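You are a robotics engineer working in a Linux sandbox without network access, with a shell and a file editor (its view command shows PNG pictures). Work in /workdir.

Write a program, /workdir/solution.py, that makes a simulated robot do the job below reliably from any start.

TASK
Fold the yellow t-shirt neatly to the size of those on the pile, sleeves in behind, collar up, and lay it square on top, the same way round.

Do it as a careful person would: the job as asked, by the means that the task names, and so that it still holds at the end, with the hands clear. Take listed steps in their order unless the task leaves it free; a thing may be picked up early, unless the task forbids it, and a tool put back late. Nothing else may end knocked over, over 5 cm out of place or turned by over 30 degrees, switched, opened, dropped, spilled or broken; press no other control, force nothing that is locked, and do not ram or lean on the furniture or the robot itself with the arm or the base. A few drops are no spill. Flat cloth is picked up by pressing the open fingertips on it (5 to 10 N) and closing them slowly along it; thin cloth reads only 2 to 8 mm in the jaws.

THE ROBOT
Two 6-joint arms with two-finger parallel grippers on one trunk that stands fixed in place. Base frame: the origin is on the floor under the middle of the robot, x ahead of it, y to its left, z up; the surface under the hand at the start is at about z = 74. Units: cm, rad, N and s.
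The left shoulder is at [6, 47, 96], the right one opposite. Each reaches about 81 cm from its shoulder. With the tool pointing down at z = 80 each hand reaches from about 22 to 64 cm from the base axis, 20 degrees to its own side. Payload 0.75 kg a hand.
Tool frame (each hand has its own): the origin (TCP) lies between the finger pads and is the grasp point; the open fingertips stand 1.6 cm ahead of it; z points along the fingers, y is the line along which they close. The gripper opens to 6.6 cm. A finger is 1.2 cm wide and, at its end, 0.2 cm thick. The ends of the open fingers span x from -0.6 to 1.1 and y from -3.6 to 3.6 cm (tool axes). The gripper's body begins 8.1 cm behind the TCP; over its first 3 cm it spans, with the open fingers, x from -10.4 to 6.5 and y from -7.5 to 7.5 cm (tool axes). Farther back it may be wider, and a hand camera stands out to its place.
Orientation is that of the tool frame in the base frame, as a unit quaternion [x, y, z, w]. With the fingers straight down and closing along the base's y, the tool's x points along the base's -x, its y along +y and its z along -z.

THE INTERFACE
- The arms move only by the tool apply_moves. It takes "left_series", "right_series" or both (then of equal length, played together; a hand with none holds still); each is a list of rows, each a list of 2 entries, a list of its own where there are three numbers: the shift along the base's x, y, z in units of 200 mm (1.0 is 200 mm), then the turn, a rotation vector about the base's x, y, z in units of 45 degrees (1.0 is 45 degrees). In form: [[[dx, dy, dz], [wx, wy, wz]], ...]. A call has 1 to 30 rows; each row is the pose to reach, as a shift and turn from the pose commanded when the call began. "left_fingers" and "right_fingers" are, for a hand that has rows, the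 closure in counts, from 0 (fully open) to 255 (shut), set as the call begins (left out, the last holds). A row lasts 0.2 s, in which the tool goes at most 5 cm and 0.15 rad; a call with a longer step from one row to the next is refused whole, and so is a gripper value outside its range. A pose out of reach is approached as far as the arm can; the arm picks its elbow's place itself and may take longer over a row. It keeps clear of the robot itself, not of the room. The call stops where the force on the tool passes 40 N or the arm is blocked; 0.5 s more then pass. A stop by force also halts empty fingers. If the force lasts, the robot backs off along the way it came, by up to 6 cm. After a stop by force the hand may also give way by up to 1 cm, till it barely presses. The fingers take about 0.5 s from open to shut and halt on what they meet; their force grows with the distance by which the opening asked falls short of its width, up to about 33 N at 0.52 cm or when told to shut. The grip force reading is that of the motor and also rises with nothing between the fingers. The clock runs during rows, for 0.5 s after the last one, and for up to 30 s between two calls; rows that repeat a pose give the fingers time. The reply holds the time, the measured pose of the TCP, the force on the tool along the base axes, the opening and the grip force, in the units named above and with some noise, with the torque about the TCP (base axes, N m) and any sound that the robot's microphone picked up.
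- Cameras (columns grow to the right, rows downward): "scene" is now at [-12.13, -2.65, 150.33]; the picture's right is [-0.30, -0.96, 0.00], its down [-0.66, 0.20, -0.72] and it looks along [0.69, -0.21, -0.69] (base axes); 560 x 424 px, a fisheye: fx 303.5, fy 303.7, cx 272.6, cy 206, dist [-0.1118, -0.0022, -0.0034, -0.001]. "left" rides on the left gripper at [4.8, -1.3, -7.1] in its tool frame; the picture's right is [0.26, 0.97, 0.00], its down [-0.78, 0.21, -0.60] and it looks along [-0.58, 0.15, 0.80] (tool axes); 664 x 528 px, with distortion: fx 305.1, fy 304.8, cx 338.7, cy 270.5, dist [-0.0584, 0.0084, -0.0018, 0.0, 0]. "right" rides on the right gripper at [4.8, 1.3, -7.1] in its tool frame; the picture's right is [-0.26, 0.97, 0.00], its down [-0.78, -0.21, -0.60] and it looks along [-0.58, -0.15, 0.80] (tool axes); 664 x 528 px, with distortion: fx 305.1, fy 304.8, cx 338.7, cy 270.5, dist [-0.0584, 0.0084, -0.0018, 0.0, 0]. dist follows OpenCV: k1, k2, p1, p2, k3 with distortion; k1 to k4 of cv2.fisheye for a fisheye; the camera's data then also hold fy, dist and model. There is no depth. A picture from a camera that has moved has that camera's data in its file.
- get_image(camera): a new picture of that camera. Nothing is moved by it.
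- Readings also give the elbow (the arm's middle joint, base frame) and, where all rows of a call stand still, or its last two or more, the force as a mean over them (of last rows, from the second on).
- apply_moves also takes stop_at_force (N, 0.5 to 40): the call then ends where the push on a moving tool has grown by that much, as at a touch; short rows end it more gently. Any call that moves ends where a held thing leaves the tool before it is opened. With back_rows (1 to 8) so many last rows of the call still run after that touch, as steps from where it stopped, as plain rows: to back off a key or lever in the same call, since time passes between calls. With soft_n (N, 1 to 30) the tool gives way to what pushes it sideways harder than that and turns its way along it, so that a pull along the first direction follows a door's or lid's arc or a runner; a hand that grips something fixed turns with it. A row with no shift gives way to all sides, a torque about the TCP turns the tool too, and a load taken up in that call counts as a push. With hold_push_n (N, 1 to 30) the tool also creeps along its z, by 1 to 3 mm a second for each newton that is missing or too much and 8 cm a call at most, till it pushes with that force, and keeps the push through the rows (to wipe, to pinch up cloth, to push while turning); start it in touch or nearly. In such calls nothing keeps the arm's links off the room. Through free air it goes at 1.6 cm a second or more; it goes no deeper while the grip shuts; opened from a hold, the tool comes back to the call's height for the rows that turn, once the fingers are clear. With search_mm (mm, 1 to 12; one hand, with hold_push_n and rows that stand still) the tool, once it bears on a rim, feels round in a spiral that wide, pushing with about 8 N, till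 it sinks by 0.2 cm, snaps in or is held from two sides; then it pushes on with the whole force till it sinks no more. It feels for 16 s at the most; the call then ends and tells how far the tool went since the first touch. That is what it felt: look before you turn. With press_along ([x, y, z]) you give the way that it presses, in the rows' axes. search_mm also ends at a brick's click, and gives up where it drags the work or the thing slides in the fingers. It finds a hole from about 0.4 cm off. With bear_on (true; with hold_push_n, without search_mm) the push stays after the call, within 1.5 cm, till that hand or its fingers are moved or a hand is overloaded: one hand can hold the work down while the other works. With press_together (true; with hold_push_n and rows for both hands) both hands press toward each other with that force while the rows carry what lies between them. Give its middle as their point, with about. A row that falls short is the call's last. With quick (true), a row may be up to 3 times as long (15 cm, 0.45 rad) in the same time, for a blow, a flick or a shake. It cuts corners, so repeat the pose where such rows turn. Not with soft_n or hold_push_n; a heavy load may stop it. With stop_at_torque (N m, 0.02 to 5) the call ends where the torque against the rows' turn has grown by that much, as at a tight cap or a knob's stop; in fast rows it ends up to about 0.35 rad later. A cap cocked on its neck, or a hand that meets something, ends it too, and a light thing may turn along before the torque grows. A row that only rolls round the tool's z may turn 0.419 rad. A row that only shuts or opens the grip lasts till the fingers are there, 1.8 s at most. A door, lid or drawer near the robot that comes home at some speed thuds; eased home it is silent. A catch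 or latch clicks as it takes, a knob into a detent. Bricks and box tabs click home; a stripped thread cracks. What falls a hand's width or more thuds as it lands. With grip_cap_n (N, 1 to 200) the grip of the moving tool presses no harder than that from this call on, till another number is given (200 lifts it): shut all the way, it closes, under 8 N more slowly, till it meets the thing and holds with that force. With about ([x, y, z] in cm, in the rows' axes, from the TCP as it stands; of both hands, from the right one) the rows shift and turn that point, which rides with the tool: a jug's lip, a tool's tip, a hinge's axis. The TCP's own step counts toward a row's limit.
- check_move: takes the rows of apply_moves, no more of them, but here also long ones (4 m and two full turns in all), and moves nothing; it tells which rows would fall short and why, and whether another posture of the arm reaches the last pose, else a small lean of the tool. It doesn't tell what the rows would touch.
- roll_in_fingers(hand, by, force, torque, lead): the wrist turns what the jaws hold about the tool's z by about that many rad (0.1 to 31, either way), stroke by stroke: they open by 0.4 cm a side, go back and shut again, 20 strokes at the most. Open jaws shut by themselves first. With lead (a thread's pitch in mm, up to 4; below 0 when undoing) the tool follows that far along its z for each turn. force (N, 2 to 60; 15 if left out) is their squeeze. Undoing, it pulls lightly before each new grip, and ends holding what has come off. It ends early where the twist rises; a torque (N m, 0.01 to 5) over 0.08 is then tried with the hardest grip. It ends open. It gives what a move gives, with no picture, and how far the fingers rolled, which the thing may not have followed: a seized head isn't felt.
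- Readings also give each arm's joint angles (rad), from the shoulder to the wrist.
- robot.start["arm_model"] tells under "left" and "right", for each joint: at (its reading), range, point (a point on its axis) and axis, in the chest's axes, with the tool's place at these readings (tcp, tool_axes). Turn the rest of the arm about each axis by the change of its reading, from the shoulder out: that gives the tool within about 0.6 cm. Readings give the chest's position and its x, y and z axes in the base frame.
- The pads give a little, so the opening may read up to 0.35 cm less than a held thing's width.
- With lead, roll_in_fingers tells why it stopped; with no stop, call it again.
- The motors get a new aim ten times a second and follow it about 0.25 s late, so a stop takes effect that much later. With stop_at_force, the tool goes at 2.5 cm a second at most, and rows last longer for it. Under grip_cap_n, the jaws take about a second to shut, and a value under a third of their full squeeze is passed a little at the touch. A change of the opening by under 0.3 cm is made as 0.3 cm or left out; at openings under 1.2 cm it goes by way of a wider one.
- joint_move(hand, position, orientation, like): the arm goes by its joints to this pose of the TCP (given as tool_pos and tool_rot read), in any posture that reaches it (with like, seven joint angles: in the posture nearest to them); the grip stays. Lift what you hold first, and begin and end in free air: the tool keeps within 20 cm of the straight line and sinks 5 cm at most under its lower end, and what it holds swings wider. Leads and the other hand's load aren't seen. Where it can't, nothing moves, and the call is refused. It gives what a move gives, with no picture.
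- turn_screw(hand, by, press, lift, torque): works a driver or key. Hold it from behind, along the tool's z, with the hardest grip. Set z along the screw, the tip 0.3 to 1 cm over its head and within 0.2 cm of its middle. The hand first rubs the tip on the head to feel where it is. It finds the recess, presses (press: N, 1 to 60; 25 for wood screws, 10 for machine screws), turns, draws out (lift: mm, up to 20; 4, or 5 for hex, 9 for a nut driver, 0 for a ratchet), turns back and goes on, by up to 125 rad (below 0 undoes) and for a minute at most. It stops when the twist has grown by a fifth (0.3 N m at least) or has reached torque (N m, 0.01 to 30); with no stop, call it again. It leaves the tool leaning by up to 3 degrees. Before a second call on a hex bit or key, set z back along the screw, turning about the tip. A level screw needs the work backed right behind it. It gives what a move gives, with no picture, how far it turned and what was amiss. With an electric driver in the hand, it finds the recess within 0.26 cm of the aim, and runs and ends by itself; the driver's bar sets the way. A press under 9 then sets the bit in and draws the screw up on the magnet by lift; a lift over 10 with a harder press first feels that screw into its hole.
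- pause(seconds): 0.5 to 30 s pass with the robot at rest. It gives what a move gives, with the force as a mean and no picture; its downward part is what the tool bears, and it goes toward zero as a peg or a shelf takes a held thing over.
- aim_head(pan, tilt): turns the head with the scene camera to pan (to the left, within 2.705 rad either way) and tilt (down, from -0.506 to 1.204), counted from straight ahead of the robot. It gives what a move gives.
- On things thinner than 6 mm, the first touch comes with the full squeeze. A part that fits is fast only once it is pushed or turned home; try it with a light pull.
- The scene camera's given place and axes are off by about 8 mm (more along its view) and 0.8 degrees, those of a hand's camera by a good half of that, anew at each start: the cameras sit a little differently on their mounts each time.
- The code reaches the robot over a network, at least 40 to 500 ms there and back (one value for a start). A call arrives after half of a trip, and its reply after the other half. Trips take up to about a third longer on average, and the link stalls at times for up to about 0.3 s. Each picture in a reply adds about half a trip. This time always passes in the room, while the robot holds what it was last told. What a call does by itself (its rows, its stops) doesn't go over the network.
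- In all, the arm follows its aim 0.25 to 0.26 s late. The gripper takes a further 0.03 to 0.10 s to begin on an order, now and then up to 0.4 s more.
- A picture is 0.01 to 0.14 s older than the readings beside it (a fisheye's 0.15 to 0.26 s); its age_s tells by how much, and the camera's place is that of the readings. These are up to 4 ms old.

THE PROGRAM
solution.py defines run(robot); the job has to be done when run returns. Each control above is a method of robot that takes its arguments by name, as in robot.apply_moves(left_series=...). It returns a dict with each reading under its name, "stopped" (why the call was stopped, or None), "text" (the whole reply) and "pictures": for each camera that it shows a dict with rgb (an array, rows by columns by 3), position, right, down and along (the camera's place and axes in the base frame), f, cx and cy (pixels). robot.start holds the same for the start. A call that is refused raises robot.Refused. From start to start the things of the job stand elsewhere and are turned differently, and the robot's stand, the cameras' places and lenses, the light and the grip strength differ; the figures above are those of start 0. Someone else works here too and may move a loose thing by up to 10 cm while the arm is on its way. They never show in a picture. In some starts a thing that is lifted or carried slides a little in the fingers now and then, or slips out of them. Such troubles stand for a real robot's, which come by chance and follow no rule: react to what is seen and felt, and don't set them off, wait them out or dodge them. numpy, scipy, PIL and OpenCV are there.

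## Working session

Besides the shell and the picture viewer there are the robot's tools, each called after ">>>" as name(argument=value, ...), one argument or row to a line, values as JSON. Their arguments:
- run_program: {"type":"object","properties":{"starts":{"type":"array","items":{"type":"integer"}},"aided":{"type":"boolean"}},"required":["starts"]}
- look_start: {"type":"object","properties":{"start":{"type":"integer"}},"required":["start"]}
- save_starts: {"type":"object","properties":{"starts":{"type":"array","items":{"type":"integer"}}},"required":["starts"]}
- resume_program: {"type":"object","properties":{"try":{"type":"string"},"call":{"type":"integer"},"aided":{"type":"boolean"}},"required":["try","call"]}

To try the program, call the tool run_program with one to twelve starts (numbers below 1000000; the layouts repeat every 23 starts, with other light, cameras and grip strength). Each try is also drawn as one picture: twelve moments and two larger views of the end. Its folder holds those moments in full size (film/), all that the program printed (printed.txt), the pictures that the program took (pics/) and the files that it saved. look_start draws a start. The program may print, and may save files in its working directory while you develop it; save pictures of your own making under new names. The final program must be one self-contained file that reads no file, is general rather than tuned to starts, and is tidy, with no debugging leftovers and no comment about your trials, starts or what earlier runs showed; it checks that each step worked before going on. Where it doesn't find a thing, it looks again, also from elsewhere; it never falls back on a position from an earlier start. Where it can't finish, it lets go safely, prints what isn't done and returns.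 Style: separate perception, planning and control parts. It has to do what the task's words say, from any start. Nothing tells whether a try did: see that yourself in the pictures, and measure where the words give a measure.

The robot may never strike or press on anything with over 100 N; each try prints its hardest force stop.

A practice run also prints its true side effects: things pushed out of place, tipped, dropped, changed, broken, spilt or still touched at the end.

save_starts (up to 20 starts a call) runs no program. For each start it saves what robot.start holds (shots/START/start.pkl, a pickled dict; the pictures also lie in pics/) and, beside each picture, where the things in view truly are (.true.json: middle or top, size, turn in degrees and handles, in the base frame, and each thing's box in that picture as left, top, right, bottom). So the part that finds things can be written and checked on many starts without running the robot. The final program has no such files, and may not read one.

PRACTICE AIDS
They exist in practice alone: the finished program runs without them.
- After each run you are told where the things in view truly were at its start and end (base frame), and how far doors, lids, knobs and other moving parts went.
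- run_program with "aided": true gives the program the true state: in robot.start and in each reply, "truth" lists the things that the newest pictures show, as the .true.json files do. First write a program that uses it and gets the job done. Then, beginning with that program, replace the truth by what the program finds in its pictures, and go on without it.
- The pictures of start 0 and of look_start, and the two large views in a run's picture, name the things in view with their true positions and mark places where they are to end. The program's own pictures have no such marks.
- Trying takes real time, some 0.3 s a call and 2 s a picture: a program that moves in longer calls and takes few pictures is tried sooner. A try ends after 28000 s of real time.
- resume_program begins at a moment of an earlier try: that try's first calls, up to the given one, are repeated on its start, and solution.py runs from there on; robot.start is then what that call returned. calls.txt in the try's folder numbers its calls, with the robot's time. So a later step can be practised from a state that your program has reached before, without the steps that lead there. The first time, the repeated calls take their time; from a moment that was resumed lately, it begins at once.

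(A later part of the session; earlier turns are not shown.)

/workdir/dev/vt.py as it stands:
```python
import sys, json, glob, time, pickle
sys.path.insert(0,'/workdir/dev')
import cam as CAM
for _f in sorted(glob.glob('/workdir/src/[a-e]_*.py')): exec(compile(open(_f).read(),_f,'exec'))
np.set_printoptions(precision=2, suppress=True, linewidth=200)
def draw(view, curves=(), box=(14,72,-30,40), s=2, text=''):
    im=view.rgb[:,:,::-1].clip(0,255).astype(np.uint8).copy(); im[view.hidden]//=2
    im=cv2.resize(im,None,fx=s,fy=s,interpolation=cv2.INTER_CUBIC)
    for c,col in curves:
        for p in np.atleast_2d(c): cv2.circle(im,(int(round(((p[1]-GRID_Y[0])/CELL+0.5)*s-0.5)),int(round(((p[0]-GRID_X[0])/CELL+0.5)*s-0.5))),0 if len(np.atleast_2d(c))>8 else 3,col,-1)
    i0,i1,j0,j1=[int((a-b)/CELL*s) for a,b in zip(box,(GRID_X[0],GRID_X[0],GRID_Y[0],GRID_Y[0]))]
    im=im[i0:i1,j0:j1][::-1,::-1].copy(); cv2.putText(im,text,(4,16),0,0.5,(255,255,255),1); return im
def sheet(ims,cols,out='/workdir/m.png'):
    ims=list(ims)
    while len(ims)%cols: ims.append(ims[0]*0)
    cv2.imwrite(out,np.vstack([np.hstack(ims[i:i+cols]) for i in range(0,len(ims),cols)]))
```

```bash
cd /workdir && sed -n 420,780p solution.py
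```

```text
    """Pairs of poses that show the shut fingers' ends, from nearly upright to nearly level."""
    stops = (((40, 20, 98), (0, -30)), ((35, 25, 83), (-30, -5)), ((52, 25, 83), (-10, -15)), ((40, 12, 85), (0, -65)))
    return [{h: Pose(np.multiply(p, (1, s, 1)), -90 * s, np.multiply(lean, (1, s))) for h, s in SIDE.items()} for p, lean in stops]


def mount_clearance(pose):
    """How far the gripper's body keeps from the arms' plate."""
    back, side = unit(pose.yaw), unit(pose.yaw + 90)
    corners = pose.p - 9.7 * pose.along + np.array([xyz(a * back + b * side, 0) for a, b in ((2, 7.5), (2, -7.5), (-3, 7.5), (-3, -7.5), (-6.5, 0))])
    corners[:, 2] += (corners[:, :2] - pose.p[:2] + 9.7 * pose.along[:2]) @ pose.along[:2]
    return np.maximum(corners[:, 0] - MOUNT_EDGE, corners[:, 2] - MOUNT_TOP - 1).min()


def fits_by_mount(arm, pose):
    return mount_clearance(pose) > 0.2 and mount_clearance(arm.as_read(pose)) > 0.4


def grip_pose(arm, xy, yaw, lean=0.0, z=TABLE):
    """The pose in reach that is nearest to this yaw and lean, and to having both fingertips level."""
    changes = sorted(itertools.product(range(-15, 16, 5), range(-70, 71, 2), range(-16, 17, 2)), key=lambda c: 1.5 * abs(c[0]) + abs(c[1]) + 2.5 * abs(c[2]))
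    for turn, more, tilt in changes:
        pose = Pose(xyz(xy, z), yaw + turn, Frame((0, 0), yaw + turn).at(lean + more, tilt))
        if abs(lean + more) <= 50 and arm.stretch(pose) <= arm.EASY_STRETCH and fits_by_mount(arm, pose):
            return pose
    raise Trouble(f'the {arm.name} hand cannot reach the cloth')


class Fold:
    """A pinch with both hands, and the way along which they then carry the cloth.

    grips: where to pinch. further: each hand's shift for another try. outward: the way to slide off at the end.
    heading: which way the collar points afterwards. way(grips): pairs of poses and the length of a row.
    """
    opening, force, loosening = 5.2, 8.5, 2.8
    thickness = both(0.29)      # read in the jaws when all layers are caught
    laying = 0                  # so many last stretches of the way are repeated if the cloth lands in wrinkles


class DrawOut(Fold):
    """Draws a hem that lies too near the arms' plate out to where it can be pinched."""
    opening, thickness, HEM_AT = 4.5, both(0.17), 24.6

    def __init__(self, arms, shirt, hem):
        self.grips = {h: grip_pose(arms[h], shirt.at(11 - LENGTH, SIDE[h] * 11.5), shirt.heading - SIDE[h] * 90) for h in HANDS}
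        self.further, self.outward, self.heading = both(shirt.u), both(0.3 * shirt.u), shirt.heading
        self.pull = {h: max(0.0, self.HEM_AT - hem[h][0] - 1) * shirt.u for h in HANDS}

    def way(self, grips):
        return [({h: grips[h].moved(share * self.pull[h], 1.2) for h in HANDS}, 1.5) for share in (0.2, 1)]


class TurnOver(Fold):
    """Lifts the shirt by its hem and lays it down on its back, collar to the near left."""
    opening, force, loosening, thickness, laying = 3.0, 6, 2.0, both(0.17), 4
    BITE, ASIDE = 1.4, 13
    FIRST, LAST = Frame((33, 30), -56), Frame((52.2, -3.3), -60)

    def __init__(self, arms, shirt, hem, pile):
        self.hem = Frame((hem['left'] + hem['right']) / 2, shirt.heading).moved(self.BITE)
        self.grips = {h: grip_pose(arms[h], hem[h] + self.BITE * shirt.u, shirt.heading - SIDE[h] * 90) for h in HANDS}
        clear = np.array([0, max(0.0, pile.at(*outline_of(FOLDED).T)[:, 1].max() + 13 - self.LAST.origin[1])])
        self.first, self.last = (Frame(frame.origin + clear, frame.heading) for frame in (self.FIRST, self.LAST))
        self.further, self.outward, self.heading = both(0.4 * shirt.u), both(self.last.u), self.last.heading + 180

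    def way(self, grips):
        hem, first, last, drop = self.hem, self.first, self.last, LENGTH - 1.5 - self.BITE

        def hands(frame, z, lean=0):
            return {h: Pose(xyz(frame.at(0, SIDE[h] * (self.ASIDE + 0.2)), TABLE + z), frame.heading - SIDE[h] * 90, lean * frame.u) for h in HANDS}

        def laying(short):
            share = short / np.linalg.norm(last.origin - first.origin)
            return Frame(last.origin + (first.origin - last.origin) * share, last.heading + (first.heading - last.heading) * share)

        return [(hands(hem.moved(3), 4), 2.5), (hands(hem.moved(8), 20, 10), 3.5),
                (hands(first.moved(4), drop + 3, 15), 3.5), (hands(first, drop + 3, 15), 2),
                (hands(first.moved(2), drop - 0.5, 10), 2), (hands(laying(drop / 2 + 2), drop / 2), 2.5),
                (hands(laying(5.5), 3.5), 2.5), (hands(last, 1.8), 2)]


def crease_points(collar, hem, side):
    """Where the left hand (by the collar) and the right one (by the hem's corner) pinch the crease of a side."""
    return {'left': collar.at(-4.7, side * CREASE_AT_COLLAR), 'right': hem.at(3.3, side * (CREASE_AT_HEM[side] - HALF_WIDTH))}


class FirstSide(Fold):
    """Hangs the shirt from its left crease, swings it round and lays it down, collar away, on its side and sleeve."""
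    laying = 3
    SPAN, TAUT = 30.5, 0.4      # between the grips on a smooth shirt; wrinkles that shorten it are drawn out

    def __init__(self, arms, collar, hem):
        points = crease_points(collar, hem, 1)
        along = bearing(points['left'] - points['right']) % 360
        self.grips = {'left': grip_pose(arms['left'], points['left'], along - 180, 8), 'right': grip_pose(arms['right'], points['right'], along)}
        self.further, self.outward, self.heading = {'left': 0.7 * collar.v - 0.6 * collar.u, 'right': 0.7 * collar.u}, both(unit(107)), 15

    def way(self, grips):
        line = grips['left'].p[:2] - grips['right'].p[:2]
        crease, span = Frame(grips['left'].p[:2], bearing(line) % 360), np.linalg.norm(line)
        span += self.TAUT + np.clip(0.6 * (self.SPAN - span), 0, 1.5)
        drop = CREASE_AT_COLLAR + PATTERN[:, 1].max() + 0.2

        def hands(collar_end, heading, z, left_lean=(0, 0), right_lean=(0, 0)):
            axes = Frame(collar_end, heading)
            return {'left': Pose(xyz(axes.origin, TABLE + z), heading - 180, axes.at(*left_lean) - axes.origin),
                    'right': Pose(xyz(axes.at(-span), TABLE + z), heading, axes.at(*right_lean) - axes.origin)}

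        return [({h: grips[h].moved(-0.5 * crease.v, 3) for h in HANDS}, 2.2), (hands(crease.at(0, -7), crease.heading, 17, (-10, 0)), 3),
                (hands((36, 19.5), 125, drop, (-8, 0)), 3), (hands((44, 12), 90, drop), 3), (hands((53, 0), 45, drop, right_lean=(5, 0)), 3),
                (hands((57, -7), 21, drop - 1, right_lean=(8, 0)), 2), (hands((57, -4.5), 20, drop - 4.5, right_lean=(8, 0)), 2),
                (hands((57, 7), 19, 15.5, right_lean=(5, 0)), 2.2), (hands((57, 19.5), 18, 3, right_lean=(3, 12)), 2.2),
                (hands((56.5, 23.5), 17, 1.2, right_lean=(3, 20)), 1.6)]


class SecondSide(Fold):
    """Lifts the right crease across the shirt, which draws the side and sleeve in, and lays it back over them."""
    thickness = {'left': 0.34, 'right': 0.29}
    LIFT = {'left': 13.5, 'right': 9}
    ARC = ((1.03, 1.05), (1.03, 0.75), (0.55, 0.42))       # across and up, in lifts; the flap leans on the body on the way back

    def __init__(self, arms, collar, hem):
        points = crease_points(collar, hem, -1)
        self.grips = {'left': grip_pose(arms['left'], points['left'], collar.heading),
                      'right': grip_pose(arms['right'], points['right'], collar.heading + 180, -6)}
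        self.further, self.outward, self.heading = {'left': -0.6 * collar.u, 'right': 0.7 * collar.u}, both(-collar.v), collar.heading

    def way(self, grips):
        inward = -self.outward['left']
        return [({h: grips[h].moved(z=2) for h in HANDS}, 2.2),
                *(({h: grips[h].moved(across * self.LIFT[h] * inward, up * self.LIFT[h]) for h in HANDS}, 2) for across, up in self.ARC),
                ({h: grips[h].moved(0.3 * inward, 0.8) for h in HANDS}, 1.8)]


class OntoPile(Fold):
    """Hangs the strip in half and lays it on the pile from the collar's end."""
    opening, thickness = 5.5, both(0.45)
    ASIDE, LEAN = 3.0, 42                       # the hands lean apart, to pinch this near the middle line
    SLANT = 0.35                                # of the fold, against the hem's swing to the right
    FIRST, LAST = 11.3, 11.9 - HALF_FOLD        # the hands' first and last place along the pile
    NUDGE = 0.5                                 # sliding the pile home moves the shirt on it that way

    def __init__(self, arms, strip, pile, home):
        self.middle, self.pile = strip.moved(-HALF_FOLD), pile.moved(0, -np.clip(pile.offset(home)[1] / 5, -1, 1) * self.NUDGE)
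        self.grips = {h: grip_pose(arms[h], self.middle.at(-s * self.SLANT, s * self.ASIDE), strip.heading - s * 90, self.LEAN, TABLE + 0.3)
                      for h, s in SIDE.items()}
        self.further, self.outward, self.heading = {h: -0.2 * SIDE[h] * strip.v for h in HANDS}, both(-pile.u), pile.heading

    def way(self, grips):
        aside = {h: self.middle.local(grips[h].p[:2])[1] + 0.1 * SIDE[h] for h in HANDS}
        first, free = self.pile.moved(self.FIRST), PILE_HEIGHT + 21

        def hands(frame, z):
            return {h: Pose(xyz(frame.at(0, aside[h]), grips[h].p[2] + z), frame.heading - SIDE[h] * 90, -SIDE[h] * self.LEAN * frame.v) for h in HANDS}

        return [(hands(self.middle, 2.5), 2), (hands(self.middle, free - PILE_HEIGHT), 2.5), (hands(first.moved(0, 14), free), 2.5),
                (hands(first, free), 2), (hands(first.moved(-0.8), free - 3.5), 1.5),
                (hands(first.moved(-9.6), PILE_HEIGHT + 9.2), 1.8), (hands(self.pile.moved(self.LAST), PILE_HEIGHT + 2), 1.8)]

    @classmethod
    def misplacement(cls, arms, pile):
        """How far a pile lies beyond the left hand's reach, too near the arms' plate, the trunk or the strip, or turned too far."""
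        wrist = pile.at(cls.LAST, cls.ASIDE + arms['left'].hand_length * np.sin(np.radians(cls.LEAN)))
        return np.array([np.linalg.norm(pile.at(cls.FIRST, cls.ASIDE) - arms['left'].shoulder[:2]) - 75.5,
                         MOUNT_EDGE + 4.9 - pile.at(cls.LAST - 2.5, np.array([-cls.ASIDE, cls.ASIDE]))[:, 0].min(), MOUNT_EDGE + 4.4 - wrist[0],
                         pile.at(*outline_of(FOLDED).T)[:, 1].max() + 5.5, (abs(wrap(pile.heading - 5)) - 25) / 4])


class Push:
    """A slide of the pile by two fingertips at the foot of one side: its way, in degrees from the collar's, and the arc."""
    EFFORT = {90: 0.8, -90: 0.8, 0: 1.2, 180: 1.6}
    HEIGHT, GYRATION, RUN_UP = TABLE + 0.7, 10.0, 2.0
    MOST = np.array([40, 7, 2.0])

    def __init__(self, pile, way, side, length, drift, bend):
        self.pile, self.way, self.length, self.drift, self.bend = pile, way, length, drift, bend
        self.depth, self.twist = side
        self.aside = -(np.radians(bend) * self.GYRATION ** 2 + 9 * np.sin(np.radians(drift))) / np.cos(np.radians(drift))

    def pile_after(self, travel):
        turn = self.bend * travel
        return Frame(self.pile.origin + travel * unit(self.pile.heading + self.way + self.drift + turn / 2), self.pile.heading + turn)

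    def hand(self, travel):
        """The hand's pose when the pile has gone this far; below zero it has not met the pile yet."""
        ahead = self.pile_after(max(travel, 0)).moved(turn=self.way)
        return Pose(xyz(ahead.at(min(travel, 0) - self.depth, np.clip(self.aside, -4.5, 4.5)), self.HEIGHT), ahead.heading + self.twist)

    def strain(self, arm):
        """By how much the push asks more than the fingers, the arm or the room give."""
        excess = [abs(self.aside) - 7]
        for pose in (self.hand(-self.RUN_UP), self.hand(self.length)):
            excess += [(arm.stretch(pose) - arm.LONGEST_STRETCH) / 11, 1.5 - mount_clearance(pose), (abs(arm.roll(pose)) - 155) / 5]
        return np.maximum(excess, 0)

    def stroke(self, travel):
        return [self.hand(part) for part in (-self.RUN_UP, *np.linspace(0, travel, 2 + int(travel / 4)))]


def way_home(pile, home):
    """The measure of misplacement for sliding the pile back: clear of the arms' plate, and a little beyond, as its lowest shirt trails."""
    goal = home.moved(0, 0.8 * np.sign(pile.offset(home)[1]))

    def misplacement(now):
        return np.r_[np.abs(goal.offset(now)) / [1, 1, 4] - [2.2, 1.4, 2], MOUNT_EDGE + 2.2 - now.at(*outline_of(FOLDED).T)[:, 0].min()]

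    return misplacement


def plan_push(arm, pile, misplacement, sides):
    """The first of the one or two pushes that most easily bring the pile's misplacement well under zero."""
    def pushes(x, ways):
        chain = []
        for way, arc in zip(ways, np.reshape(x, (-1, 3)) * Push.MOST):
            chain.append(Push(chain[-1].pile_after(chain[-1].length) if chain else pile, way, sides[way], *arc))
        return chain

    def shortfall(chain):
        return np.maximum(misplacement(chain[-1].pile_after(chain[-1].length)) + 1.2, 0)

    def misfit(x, ways):
        chain = pushes(x, ways)
        return np.r_[shortfall(chain), np.tile([1, 0.35, 0.35], len(ways)) * x, 2 * np.concatenate([push.strain(arm) for push in chain])]

    best = (np.inf, None)
    for count in (1, 2):
        straight = [np.ravel([(length, 0, 0) for length in lengths]) for lengths in itertools.product(np.linspace(0.03, 0.9, 9), repeat=count)]
        for ways in itertools.permutations(Push.EFFORT, count):
            effort = sum(Push.EFFORT[way] for way in ways)
            if effort >= best[0]:
                continue
            start = min(straight, key=lambda x: np.linalg.norm(shortfall(pushes(x, ways))))
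            fit = optimize.least_squares(misfit, start, args=(ways,), bounds=([0, -1, -1] * count, 1), x_scale=[0.1, 1, 1] * count, ftol=0.01, max_nfev=15)
            first = pushes(fit.x, ways)[0]
            if fit.cost + effort < best[0] and first.length > 0.5 and first.strain(arm).max() < 0.5:
                best = (fit.cost + effort, first)
    return best[1]


# ---------------------------------------------------------------- control

class Arm:
    """An arm's kinematics, its readings and what it was last told."""
    EASY_STRETCH, LONGEST_STRETCH = 57.5, 58.8
    FRICTION_LAG = np.radians([0.2, 1.0, 0.45, 0.3, 0.2, 0.15])

    def __init__(self, name, start):
        model, chest = start['arm_model'][name], np.array(start['chest position'])
        self.name = name
        self.joints = [i for i, axis in enumerate(model['axis']) if np.linalg.norm(axis) > 0.5]
        self.zero = np.array(model['at'])[self.joints]
        self.points = np.array(model['point'])[self.joints] + chest
        self.axes = np.array(model['axis'])[self.joints]
        self.axes /= np.linalg.norm(self.axes, axis=1)[:, None]
        self.tcp, self.tool_axes = np.array(model['tcp']) + chest, Rot.from_matrix(np.array(model['tool_axes']).T).as_matrix()
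        self.shoulder, self.hand_length = self.points[1], np.linalg.norm(self.tcp - self.points[4])
        self.offsets, self.lag = np.zeros(6), np.zeros(6)
        self.read(start)
        self.settle(self.pose)

    def read(self, reply):
        self.reply = reply
        angles = np.array(reply[self.name + '_joint angles'])[self.joints]
        tool = np.array(reply[self.name + '_tool_pos']), Rot.from_quat(reply[self.name + '_tool_rot'])
        self.pose = self.unwound(Pose.of_tool(*self.shifted(*tool, angles, self.offsets)))
        self.angles, self.width = angles + self.offsets, reply[self.name + '_gripper_width']

    def calibrate(self, offsets):
        """From now on take the joints to stand this far from their readings."""
        self.offsets = offsets
        self.read(self.reply)
        self.settle(self.pose)

    def wrist(self, pose):
        return pose.tcp - self.hand_length * pose.along - self.shoulder

    def stretch(self, pose):
        return np.linalg.norm(self.wrist(pose))

    def roll(self, pose):
        return wrap(pose.yaw - bearing(self.wrist(pose)))

    def unwound(self, pose):
        """The pose with its yaw counted so that the wrist passes none of its stops on the way to another."""
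        return Pose(pose.p, bearing(self.wrist(pose)) + self.roll(pose), pose.lean)

    def within_reach(self, pose):
        """The pose, leant away from the shoulder as far as the arm's length asks."""
        straight = Pose(pose.p, pose.yaw, Pose.lean_towards(pose.p - self.shoulder))

        def excess(share):
            return self.stretch(pose.toward(straight, share)) - self.LONGEST_STRETCH

        if excess(0) <= 0:
            return pose
        return straight if excess(1) >= 0 else pose.toward(straight, optimize.brentq(excess, 0, 1, xtol=0.003))

    def forward(self, angles):
        """The TCP, the tool's rotation and their Jacobian."""
        turned, shift, points, axes = np.eye(3), np.zeros(3), [], []
        for turn, axis, point in zip(Rot.from_rotvec(self.axes * (angles - self.zero)[:, None]).as_matrix(), self.axes, self.points):
            points.append(turned @ point + shift)
            axes.append(turned @ axis)
            shift, turned = shift + turned @ (point - turn @ point), turned @ turn
        tcp, axes = turned @ self.tcp + shift, np.array(axes)
        return tcp, Rot.from_matrix(turned @ self.tool_axes), np.vstack([np.cross(axes, tcp - np.array(points)).T, axes.T])

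    def inverse(self, pose, angles):
        weight, wanted = np.array([1, 1, 1, 20, 20, 20.]), pose.rotation
        for _ in range(20):
            tcp, rotation, jacobian = self.forward(angles)
            error = np.r_[pose.tcp - tcp, (wanted * rotation.inv()).as_rotvec()] * weight
            if np.abs(error).max() < 0.01:
                break
            jacobian = jacobian * weight[:, None]
            step = np.linalg.solve(jacobian.T @ jacobian + 0.3 * np.eye(6), jacobian.T @ error)
            angles = angles + step * min(1, 0.4 / np.abs(step).max())
        return angles

    def shifted(self, tcp, rotation, angles, change):
        """Where the tool gets by this change of the joints."""
        (p0, r0, _), (p1, r1, _) = self.forward(angles), self.forward(angles + change)
        return tcp + p1 - p0, r1 * r0.inv() * rotation

    def tip_shifts(self, pose):
        """The fingertips' shift for a radian of each joint."""
        jacobian = self.forward(self.inverse(pose, self.angles))[2]
        return jacobian[:3] + np.cross(jacobian[3:].T, TIP * pose.along).T

    def as_read(self, pose):
        return Pose.of_tool(*self.shifted(pose.tcp, pose.rotation, self.inverse(pose, self.angles), -self.offsets))

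    def led(self, pose, angles):
        """The command under which the joints' offsets and friction leave the tool at the pose."""
        return self.shifted(pose.tcp, pose.rotation, angles, self.lag - self.offsets)

    def commands(self, path, pressing):
        angles, commands = self.inverse(self.goal, self.angles), [self.command]
        for pose in path:
            before, angles = angles, self.inverse(pose, angles)
            if not pressing:
                change = angles - before
                self.lag = self.lag + (self.FRICTION_LAG * np.sign(change) - self.lag) * np.clip(np.abs(change) / np.radians(0.5), 0, 1)
            commands.append(self.led(pose, angles))
        return commands

    def settle(self, goal, pressing=False, stopped=False):
        """Take up where a call has left the arm, so that the next one makes up for its sag."""
        self.goal = goal
        if stopped:
            self.goal, self.lag = self.pose, np.zeros(6)
        elif pressing:
            sink = np.linalg.lstsq(self.forward(self.angles)[2], [0, 0, -0.5, 0, 0, 0], rcond=None)[0]
            self.lag = sink + self.FRICTION_LAG * np.clip(sink / np.radians(0.2), -1, 1)
            self.goal = Pose(self.pose.p, goal.yaw, goal.lean)
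        self.command = self.led(self.pose, self.angles)


class Hands:
    """Moves and grips of both arms."""
    HELD = both(0.17)       # read in the jaws with any cloth at all
    TRAVEL_HEIGHT = 85
```

```bash
cd /workdir && sed -n 780,1127p solution.py
```

```text
    TRAVEL_HEIGHT = 85

    def __init__(self, robot):
        self.robot = robot
        self.arms = {h: Arm(h, robot.start) for h in HANDS}

    @staticmethod
    def pressing(force):
        return dict(hold_push_n=force, press_along=[0, 0, -1])

    def goals(self, hands=HANDS):
        return {h: self.arms[h].goal for h in hands}

    def play(self, paths, opening=None, **options):
        """Follow equally long paths, a row for each pose. Returns why that was cut short, or None."""
        pressing = 'hold_push_n' in options
        paths = {h: [self.arms[h].within_reach(pose) for pose in path] for h, path in paths.items()}
        commands = [self.arms[h].commands(path, pressing) for h, path in paths.items()]
        rows = []
        for before, after in zip(zip(*commands), list(zip(*commands))[1:]):
            steps = [(b[0] - a[0], (b[1] * a[1].inv()).as_rotvec()) for a, b in zip(before, after)]
            parts = 1 + int(max(max(np.linalg.norm(shift) / 4.95, np.linalg.norm(turn) / 0.148) for shift, turn in steps))
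            rows += [[(p + shift * i / parts, Rot.from_rotvec(turn * i / parts) * r) for (p, r), (shift, turn) in zip(before, steps)]
                     for i in range(1, parts + 1)]
        if opening is not None:
            options.update({h + '_fingers': int(round(255 * (1 - opening / OPEN))) for h in paths})
        stopped = None
        while rows and not stopped:
            count = self.rows_in_call(rows, [self.arms[h].command[1] for h in paths])
            for h, series in zip(paths, zip(*rows[:count])):
                p0, r0 = self.arms[h].command
                options[h + '_series'] = [[((p - p0) / 20).tolist(), ((r * r0.inv()).as_rotvec() / (np.pi / 4)).tolist()] for p, r in series]
                self.arms[h].command = series[-1]
            reply, rows = self.robot.apply_moves(**options), rows[count:]
            stopped = reply['stopped'] or next((f'{key}: {value}' for key, value in reply.items() if 'approached as far' in key), None)
        for h, arm in self.arms.items():
            arm.read(reply)
            if h in paths:
                arm.settle(paths[h][-1], pressing, stopped)
        return stopped

    @staticmethod
    def rows_in_call(rows, rotations):
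        """As many as a call takes, short of half a turn."""
        for count, row in enumerate(rows[:30]):
            if any((r * r0.inv()).magnitude() > 2.9 for (_, r), r0 in zip(row, rotations)):
                return count
        return 30

    def follow(self, way, **options):
        """Go in straight lines by the way's poses, each with the length of a row; the hands arrive together."""
        now = self.goals(way[0][0])
        paths = {h: [] for h in now}
        for poses, stride in way:
            poses = {h: self.arms[h].unwound(pose) for h, pose in poses.items()}
            count = 1 + int(max(max(np.linalg.norm(poses[h].tcp - now[h].tcp) / stride,
                                    np.hypot(poses[h].yaw - now[h].yaw, np.linalg.norm(poses[h].lean - now[h].lean)) / 7.7) for h in now))
            for h in now:
                paths[h] += [now[h].toward(poses[h], i / count) for i in range(1, count + 1)]
            now = poses
        return self.play(paths, **options)

    def stay(self, hands, rows, **options):
        return self.play({h: [self.arms[h].goal] * rows for h in hands}, **options)

    def near(self, poses, distance):
        return all(np.linalg.norm(self.arms[h].pose.p - pose.p) < distance for h, pose in poses.items())

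    def thinner_than(self, thickness, share=1.0):
        """The hands that hold less cloth than this share of their thickness."""
        return [h for h, arm in self.arms.items() if arm.width < share * thickness[h]]

    def travel(self, poses, opening=None, then=()):
        """Go to the poses over whatever lies on the table; hands that are in each other's way go one at a time."""
        way = [{h: pose.at(max(pose.p[2], self.TRAVEL_HEIGHT)) for h, pose in stage.items()} for stage in (self.goals(poses), poses)]
        stopped = self.follow([(stage, 4.5) for stage in way] + list(then or [(poses, 4.5)]), opening=opening)
        if stopped and len(poses) > 1 and not then:
            for h in (*poses, *poses):
                if not self.near({h: poses[h]}, 4):
                    stopped = self.travel({h: poses[h]})
        return stopped

    def hover(self, grips, opening):
        """Bring the open fingertips to just over the cloth; tells whether they got there."""
        near = {h: pose.moved(z=0.6 + 0.6 * np.linalg.norm(pose.along[:2])) for h, pose in grips.items()}
        self.travel(grips, opening, [({h: pose.moved(z=3.3) for h, pose in near.items()}, 4.5), (near, 2.2)])
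        return self.near(near, 2)

    def spread(self, hands, opening):
        """Open the fingers along the cloth, which flattens what they had gathered, and lift them off it."""
        self.stay(hands, 3, opening=opening, grip_cap_n=200, **self.pressing(3))
        self.follow([({h: pose.moved(z=1.8) for h, pose in self.goals(hands).items()}, 1.5)])

    def pinch(self, grips, force):
        """Press on the cloth and shut the fingers along it. Returns the grips at the height where that was."""
        self.play({h: [pose.at(self.arms[h].goal.p[2])] * 5 for h, pose in grips.items()}, **self.pressing(force))
        if self.stay(grips, 6, opening=0, grip_cap_n=30, **self.pressing(force)):
            self.stay(grips, 5, opening=0)
        return {h: pose.at(self.arms[h].pose.p[2]) for h, pose in grips.items()}

    def pick_up(self, fold, thickness):
        """Pinch the cloth and try the hold on the first stretch of the fold's way; a hand that misses a layer tries again a little further on.

        Returns that way, or None with the hands open and off the cloth.
        """
        grips, trying = dict(fold.grips), HANDS
        for harder in (0, 1.5, 3):
            grips.update(self.pinch({h: grips[h] for h in trying}, fold.force + harder))
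            trying = self.thinner_than(thickness)
            if not trying:
                way = fold.way(grips)
                self.follow(way[:1])
                trying = self.thinner_than(thickness, 0.85)
                if not trying:
                    return way
                self.follow([({h: pose.moved(z=0.4) for h, pose in grips.items()}, 1.5)])
            self.spread(trying, fold.opening + 0.4)
            grips.update({h: grips[h].moved(fold.further[h]) for h in trying})
            self.follow([({h: grips[h].moved(z=z) for h in trying}, 1.2) for z in (1.8, 0.6)])
        self.spread(HANDS, fold.opening)
        return None

    def carry(self, way):
        """Take the cloth on along the way, one stretch to a call, so that the arms' sag is made up for as it changes.

        Where it slips from a hand or the arms cannot go on, it is taken back. Tells whether it got to the end.
        """
        for done, (poses, stride) in enumerate(way[1:], 1):
            stopped = self.follow([(poses, stride)])
            if self.thinner_than(self.HELD, 0.6) or stopped and not self.near(poses, 4):
                self.follow(way[:done][::-1])
                return False
        return True

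    def release(self, outward, opening):
        """Open a little, slide off the fold, each hand its way, and draw the fingers out lengthwise, so that they hook nothing."""
        self.stay(outward, 1, opening=opening)
        self.follow([({h: pose.moved(far * outward[h] - back * pose.along[:2], -back * pose.along[2]) for h, pose in self.goals(outward).items()}, stride)
                     for far, back, stride in ((2.5, 0.5, 2.2), (3, 8, 4))])

    def shove(self, arm, stroke):
        """Feel for the table where the stroke begins, follow it just above, higher where the fingers ride or rub, and draw back. Returns where they got to."""
        start = stroke[0]
        self.travel({arm.name: start}, OPEN, [({arm.name: start.moved(-unit(start.yaw), 5)}, 4.5), ({arm.name: start}, 2)])
        self.stay([arm.name], 5, **self.pressing(2))
        level = np.clip(arm.pose.p[2], TABLE - 0.5, TABLE + 0.6) + 0.5
        for pose in stroke:
            if self.follow([({arm.name: pose.at(level)}, 1.3)]):
                break
            level = max(level, min(arm.pose.p[2], TABLE + 0.95))
            if arm.reply[arm.name + '_ft_force'][2] > 6:
                level = max(level, arm.pose.p[2]) + 0.3
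        reached = arm.pose
        self.follow([({arm.name: arm.goal.moved(-far * unit(arm.goal.yaw), z)}, 2.5) for far, z in ((1.5, 0.5), (2.5, 8))])
        return reached


# ---------------------------------------------------------------- the job

class Job:
    PUSHER = 'right'
    # The head's pan and tilt and the hands' place out of its view: as a rule, and for looking again.
    VANTAGES = (((0.0, 0.9), (38, 40, 102)), ((-0.35, 0.8), (30, 46, 108)), ((0.35, 0.8), (30, 46, 108)))

    def __init__(self, robot):
        self.robot, self.hands = robot, Hands(robot)
        self.arms = self.hands.arms
        self.gaze, self.correction, self.heading = None, np.zeros(6), None
        self.pile, self.home, self.pile_outline, self.pile_level = None, None, outline_of(FOLDED), TABLE + 3.3

    def aim(self, gaze):
        if gaze != self.gaze:
            self.robot.aim_head(pan=gaze[0], tilt=gaze[1])
            self.gaze = gaze

    def camera(self):
        return Camera(self.robot.get_image(camera='scene')['pictures']['scene'], self.correction)

    def look(self, yaws, find):
        """What find makes of a picture with both hands out of the way, turned as they are needed next."""
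        for gaze, place in self.VANTAGES:
            self.aim(gaze)
            self.hands.travel({h: Pose(np.multiply(place, (1, SIDE[h], 1)), yaw) for h, yaw in zip(HANDS, yaws)}, 5)
            try:
                return find(self.camera())
            except Trouble as trouble:
                reason = trouble
        raise reason

    def see_pile(self, camera):
        self.pile = find_pile(TopView(camera, self.pile_level), self.pile_outline, self.pile)
        return self.pile

    def calibrate(self):
        """Find how the head's camera sits and how far the joints are off, from where it shows the fingertips."""
        upright = {h: arm.tip_shifts(Pose([40, SIDE[h] * 20, 82], 0)) for h, arm in self.arms.items()}
        sightings = []
        for gaze, _ in self.VANTAGES:
            self.aim(gaze)
            for poses in tour_for_calibration():
                self.hands.follow([(poses, 4.5), (poses, 4.5)], opening=0)
                camera = self.camera()
                for h, arm in self.arms.items():
                    pixel = find_fingertip(camera, arm.pose)
                    if pixel is not None:
                        sightings.append((h, camera.picture, arm.pose.p + arm.pose.rotation.apply([0.3, 0, -0.2]), arm.tip_shifts(arm.pose), pixel))
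            if len(sightings) >= 5:
                break
        self.correction, offsets = fit_calibration(sightings, upright)
        for h, arm in self.arms.items():
            arm.calibrate(offsets[h])

    def fold(self, yaws, plan, lies_smooth=None):
        """Look, pinch where the plan says unless something has moved meanwhile, try the hold, carry and let go.

        Only in the last tries will a pinch do that has missed a layer.
        """
        def survey(camera):
            view = TopView(camera)
            return view, plan(camera, view)

        for tries_left in range(6, 0, -1):
            view, fold = self.look(yaws, survey)
            if not self.hands.hover(fold.grips, fold.opening) or TopView(self.camera()).new_cloth(view) > 15:
                continue
            way = self.hands.pick_up(fold, fold.thickness if tries_left > 3 else Hands.HELD)
            if way:
                arrived, laying = self.hands.carry(way), way[-1 - fold.laying:]
                for _ in range(3):
                    if not arrived or not fold.laying or lies_smooth(TopView(self.camera()), fold.heading):
                        break
                    arrived = self.hands.carry(laying[::-1]) and self.hands.carry(laying)
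                self.hands.release(fold.outward, fold.loosening)
                if arrived:
                    self.heading = fold.heading
                    return fold
        raise Trouble('the cloth could not be pinched up and held')

    def turn_over(self):
        def plan(camera, view):
            shirt = find_shirt(view, range(-180, 180, 6))
            inside = HALF_WIDTH - TurnOver.ASIDE
            hem = {h: find_hem_corner(view, shirt, SIDE[h], inside, LENGTH).at(0, -SIDE[h] * inside) for h in HANDS}
            if min(point[0] for point in hem.values()) < DrawOut.HEM_AT - 0.6:
                return DrawOut(self.arms, shirt, hem)
            return TurnOver(self.arms, shirt, hem, self.see_pile(camera))

        if not any(isinstance(self.fold((-90, 90), plan, left_shoulder_is_smooth), TurnOver) for _ in range(4)):
            raise Trouble('the hem could not be drawn into reach')

    def fold_left_side(self):
        def plan(_, view):
            shirt = find_face_up(view, self.heading)
            collar = find_collar(view, shirt)
            hem = find_hem_corner(view, shirt, 1, HALF_WIDTH - CREASE_AT_HEM[1], FACE_UP_LENGTH)
            return FirstSide(self.arms, collar.moved(-shoulder_droop(view, collar, 1)), hem)

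        def lies_smooth(view, _):
            return lies_flat_beside(view, self.arms['right'].pose.p[:2], self.arms['left'].pose.p[:2])

        self.fold((self.heading - 180, self.heading), plan, lies_smooth)

    def fold_right_side(self):
        def plan(_, view):
            shirt = find_face_up(view, self.heading, (1,))
            check_folded_under(view, shirt, 1)
            collar = shirt.moved(0, shirt.local(find_collar(view, shirt).origin)[1])
            hem = find_hem_corner(view, shirt, -1, HALF_WIDTH - CREASE_AT_HEM[-1], FACE_UP_LENGTH)
            return SecondSide(self.arms, collar.moved(-shoulder_droop(view, collar, -1)), hem)

        self.fold((self.heading, self.heading + 150), plan)

    def fetch_pile(self):
        def survey(camera):
            view = TopView(camera, TABLE + 1)
            check_folded_under(view, find_strip(view, self.heading), -1)
            return self.see_pile(camera)

        self.home = self.look((self.heading, self.pile.heading + 90), survey)
        self.slide_pile(lambda pile: OntoPile.misplacement(self.arms, pile))

    def lay_on_pile(self):
        def plan(camera, _):
            return OntoPile(self.arms, find_strip(TopView(camera, TABLE + 1), self.heading), self.see_pile(camera), self.home)

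        self.fold((self.heading, self.heading), plan)
        self.pile_level += 0.7
        self.pile_outline = self.look((self.heading, self.pile.heading - 90), lambda camera: outline_about(TopView(camera, self.pile_level), self.pile))

    def return_pile(self):
        if self.home is not None:
            self.slide_pile(way_home(self.pile, self.home))

    def slide_pile(self, misplacement):
        """Push the pile, a stretch at a time, till it is misplaced no more. How the fingers sat on a side in one push serves the next."""
        arm, sides = self.arms[self.PUSHER], {0: (10.2, 0), 90: (9.1, 0), 180: (9.8, 0), -90: (8.9, 0)}
        for count in range(8):
            if misplacement(self.pile).max() < min(0.25 * count, 1.2):
                break
            push = plan_push(arm, self.pile, misplacement, sides)
            if push is None:
                break
            travel, before = push.length if push.length < 14 else min(18, 0.65 * push.length), self.pile
            fingers = self.hands.shove(arm, push.stroke(travel))
            self.pile = push.pile_after(travel)
            ahead = self.look((self.arms['left'].goal.yaw, arm.goal.yaw), self.see_pile).moved(turn=push.way)
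            if np.linalg.norm(ahead.origin - before.origin) > 1.5:
                sides[push.way] = (np.clip(-ahead.local(fingers.p[:2])[0], 8.5, 11.5), np.clip(wrap(fingers.yaw - ahead.heading), -10, 10))
            else:
                sides[push.way] = (push.depth - 0.8, push.twist)
        if misplacement(self.pile).max() > 2:
            raise Trouble('the pile could not be pushed to its place')

    def inspect(self):
        """Look down on the pile with a hand's camera."""
        self.hands.travel({self.PUSHER: Pose(xyz(self.pile.at(1.5), 106), self.pile.heading, -20 * self.pile.u)}, OPEN)
        picture = self.robot.get_image(camera=self.PUSHER)['pictures'][self.PUSHER]
        check_on_pile(TopView(Camera(picture), TABLE + PILE_HEIGHT + 1.5), self.pile)

    def let_go(self):
        """Set down what the hands may still hold, and take them clear."""
        holding = [h for h, arm in self.arms.items() if 0.1 < arm.width < 1.5]
        if holding:
            self.hands.follow([({h: pose.at(min(pose.p[2], TABLE + PILE_HEIGHT + 3)) for h, pose in self.hands.goals(holding).items()}, 2)])
            self.hands.release({h: np.zeros(2) for h in holding}, OPEN)
        self.hands.travel({h: Pose(np.multiply(self.VANTAGES[0][1], (1, SIDE[h], 1)), pose.yaw) for h, pose in self.hands.goals().items()}, 5)


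def run(robot):
    job = Job(robot)

    def carry_out(*steps):
        """Do the steps in their order; where one fails, let go and tell what is left undone."""
        for i, (_, step) in enumerate(steps):
            try:
                step()
            except (Trouble, robot.Refused) as trouble:
                print(f'Not done: {", ".join(name for name, _ in steps[i:])} ({trouble}).')
                job.let_go()
                return False
        return True

    laid = carry_out(('finding the hands in the picture', job.calibrate), ('turning the shirt face up', job.turn_over),
                     ('folding its left side under', job.fold_left_side), ('folding its right side under', job.fold_right_side),
                     ('bringing the pile into reach', job.fetch_pile), ('laying the shirt on the pile', job.lay_on_pile))
    carry_out(('sliding the pile back', job.return_pile))
    if laid:
        carry_out(('making the shirt lie neat and square', job.inspect))
```

```bash
cd /workdir && ls runs | tail -30; ls runs/054_start556 runs/054_start556/pics | head -100; cat dev/fin.py; cat dev/seq.py; cat dev/mk2.py; cat dev/w17.py
```

```text
052_start519
052_start530
052_start531
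052_start532
052_start533
052_start534
053_start540
053_start541
053_start542
053_start543
053_start544
053_start545
053_start546
053_start547
053_start548
053_start549
053_start550
053_start559
054_start551
054_start552
054_start553
054_start554
054_start555
054_start556
054_start557
054_start558
054_start560
054_start561
054_start562
054_start582
runs/054_start556:
calls.txt
film
film.png
pics
printed.txt
solution.py

runs/054_start556/pics:
000_left.json
000_left.png
000_right.json
000_right.png
000_scene.json
000_scene.png
003_scene.json
003_scene.png
005_scene.json
005_scene.png
007_scene.json
007_scene.png
009_scene.json
009_scene.png
011_scene.json
011_scene.png
013_scene.json
013_scene.png
027_scene.json
027_scene.png
032_scene.json
032_scene.png
034_scene.json
034_scene.png
050_scene.json
050_scene.png
056_scene.json
056_scene.png
058_scene.json
058_scene.png
072_scene.json
072_scene.png
086_scene.json
086_scene.png
096_scene.json
096_scene.png
098_scene.json
098_scene.png
100_scene.json
100_scene.png
116_scene.json
116_scene.png
128_scene.json
128_scene.png
138_scene.json
138_scene.png
140_right.json
140_right.png
"""fin.py run [cols] : the last hand-camera picture of clean runs, seen from above, collar up"""
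from vt import *
import os
def last(d,z=79.65,S=11,R=14):
    f=sorted(glob.glob(d+'/pics/*_right.png'),key=lambda f:int(os.path.basename(f).split('_')[0]))[-1]
    pic=CAM.load(f); cam=Camera(pic); view=TopView(cam,z)
    lab,n=ndimage.label(view.cloth); view.cloth=lab==np.argmax([0]+[np.sum((lab==i)&(np.linalg.norm(view.xy-cam.place[:2],axis=-1)<25)) for i in range(1,n+1)])
    near=Frame(view.xy[view.cloth].mean(0),bearing(np.array(pic['down'])[:2]))
    m=cv2.minAreaRect(np.float32(view.xy[view.cloth])); a=wrap(4*(m[2]-near.heading))/4
    fr=Frame(m[0],near.heading+a)
    u,v=np.meshgrid(np.arange(R,-R,-1/S),np.arange(R,-R,-1/S),indexing='ij')
    im=cam.colours(cam.pixel(np.dstack([fr.at(u,v),np.full(u.shape,z)])))[:,:,::-1]
    im=np.clip(im*(210/np.percentile(im.max(-1),98)),0,255).astype(np.uint8).copy()
    g=lambda q:(int((R-q[1])*S),int((R-q[0])*S))
    cv2.rectangle(im,g((9.95,9)),g((-9.95,-9)),(255,255,255),1)
    cv2.putText(im,d.split('start')[1],(4,16),0,0.6,(255,255,255),1)
    return im
ds=sorted(glob.glob(f'/workdir/runs/{sys.argv[1]}_start*'),key=lambda d:int(d.split('start')[1]))
sheet([last(d) for d in ds],int(sys.argv[2]) if len(sys.argv)>2 else 4)
"""seq.py first count dir... : scene pictures without hands over the shirt, seen from above"""
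from vt import *
import os
ims=[]
for d in sys.argv[2:]:
    d='/workdir/runs/'+d; fs=sorted(glob.glob(d+'/pics/*_scene.png'),key=lambda f:int(os.path.basename(f).split('_')[0]))[5:]
    row=[]
    for f in fs:
        try: v=TopView(Camera(CAM.load(f)))
        except Trouble: continue
        m=(v.xy[...,0]>24)&(v.xy[...,0]<60)&(abs(v.xy[...,1]-5)<25)
        if v.hidden[m].mean()<0.03:
            v.rgb=v.rgb*1.4; row.append(draw(v,box=(16,70,-16,40),s=1.35,text=d[-3:]+' '+os.path.basename(f)[:3]))
    n=int(sys.argv[1]); ims+=(row+[row[0]*0]*n)[:n]
sheet(ims,int(sys.argv[1]))
"""mk2.py variant.py start... : builds solution.py from src + development tail"""
import sys, pickle, glob
tab=[(*pickle.load(open(f'/workdir/shots/{s}/start.pkl','rb'))['head pan, tilt'],i) for i,s in enumerate(sys.argv[2:])]
src=''.join(open(f).read() for f in sorted(glob.glob('/workdir/src/[a-e]_*.py')))
open('/workdir/solution.py','w').write(src+open('/workdir/dev/tail.py').read()+f'\nKEYS={tab}\n'+open(sys.argv[1]).read())
print(len({t[:2] for t in tab}),'distinct keys')
USE_TRUTH = False
def variant(v):
    return dict(V=v)
#---
wrapf(Hands, 'pick_up', lambda r, self, fold, t: STATE.update(fold=fold, n=0))
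def hang(r, self, way, **k):
    if STATE.get('shove'):
        a = self.arms['right']; log('  stroke', a.pose.p, 'e', a.pose.p - a.goal.p, 'F', np.array(a.reply['right_ft_force']), 'M', np.array(a.reply['right_moment']) * 100, 'lean', a.pose.lean)
    elif isinstance(STATE.get('fold'), OntoPile) and STATE['n'] is not None:
        STATE['n'] += 1
        if STATE['n'] in (1,):
            STATE['job'].camera(); s, _ = true_things(); l, r = (self.arms[h].pose.p for h in HANDS)
            f = Frame((l + r)[:2] / 2, self.arms['left'].goal.yaw + 90)
            if s: log('hang', STATE['n'], 'z %.1f %.1f' % (l[2], r[2]), f.local(l[:2]), *[np.r_[f.local(q[:2]), q[2] - l[2]] for q in s['own_corners'] + [s['neck']]])
wrapf(Hands, 'follow', hang)
plain_shove = Hands.shove
def shove(self, arm, stroke):
    STATE['shove'] = True; r = plain_shove(self, arm, stroke); STATE['shove'] = False; return r
Hands.shove = shove
```

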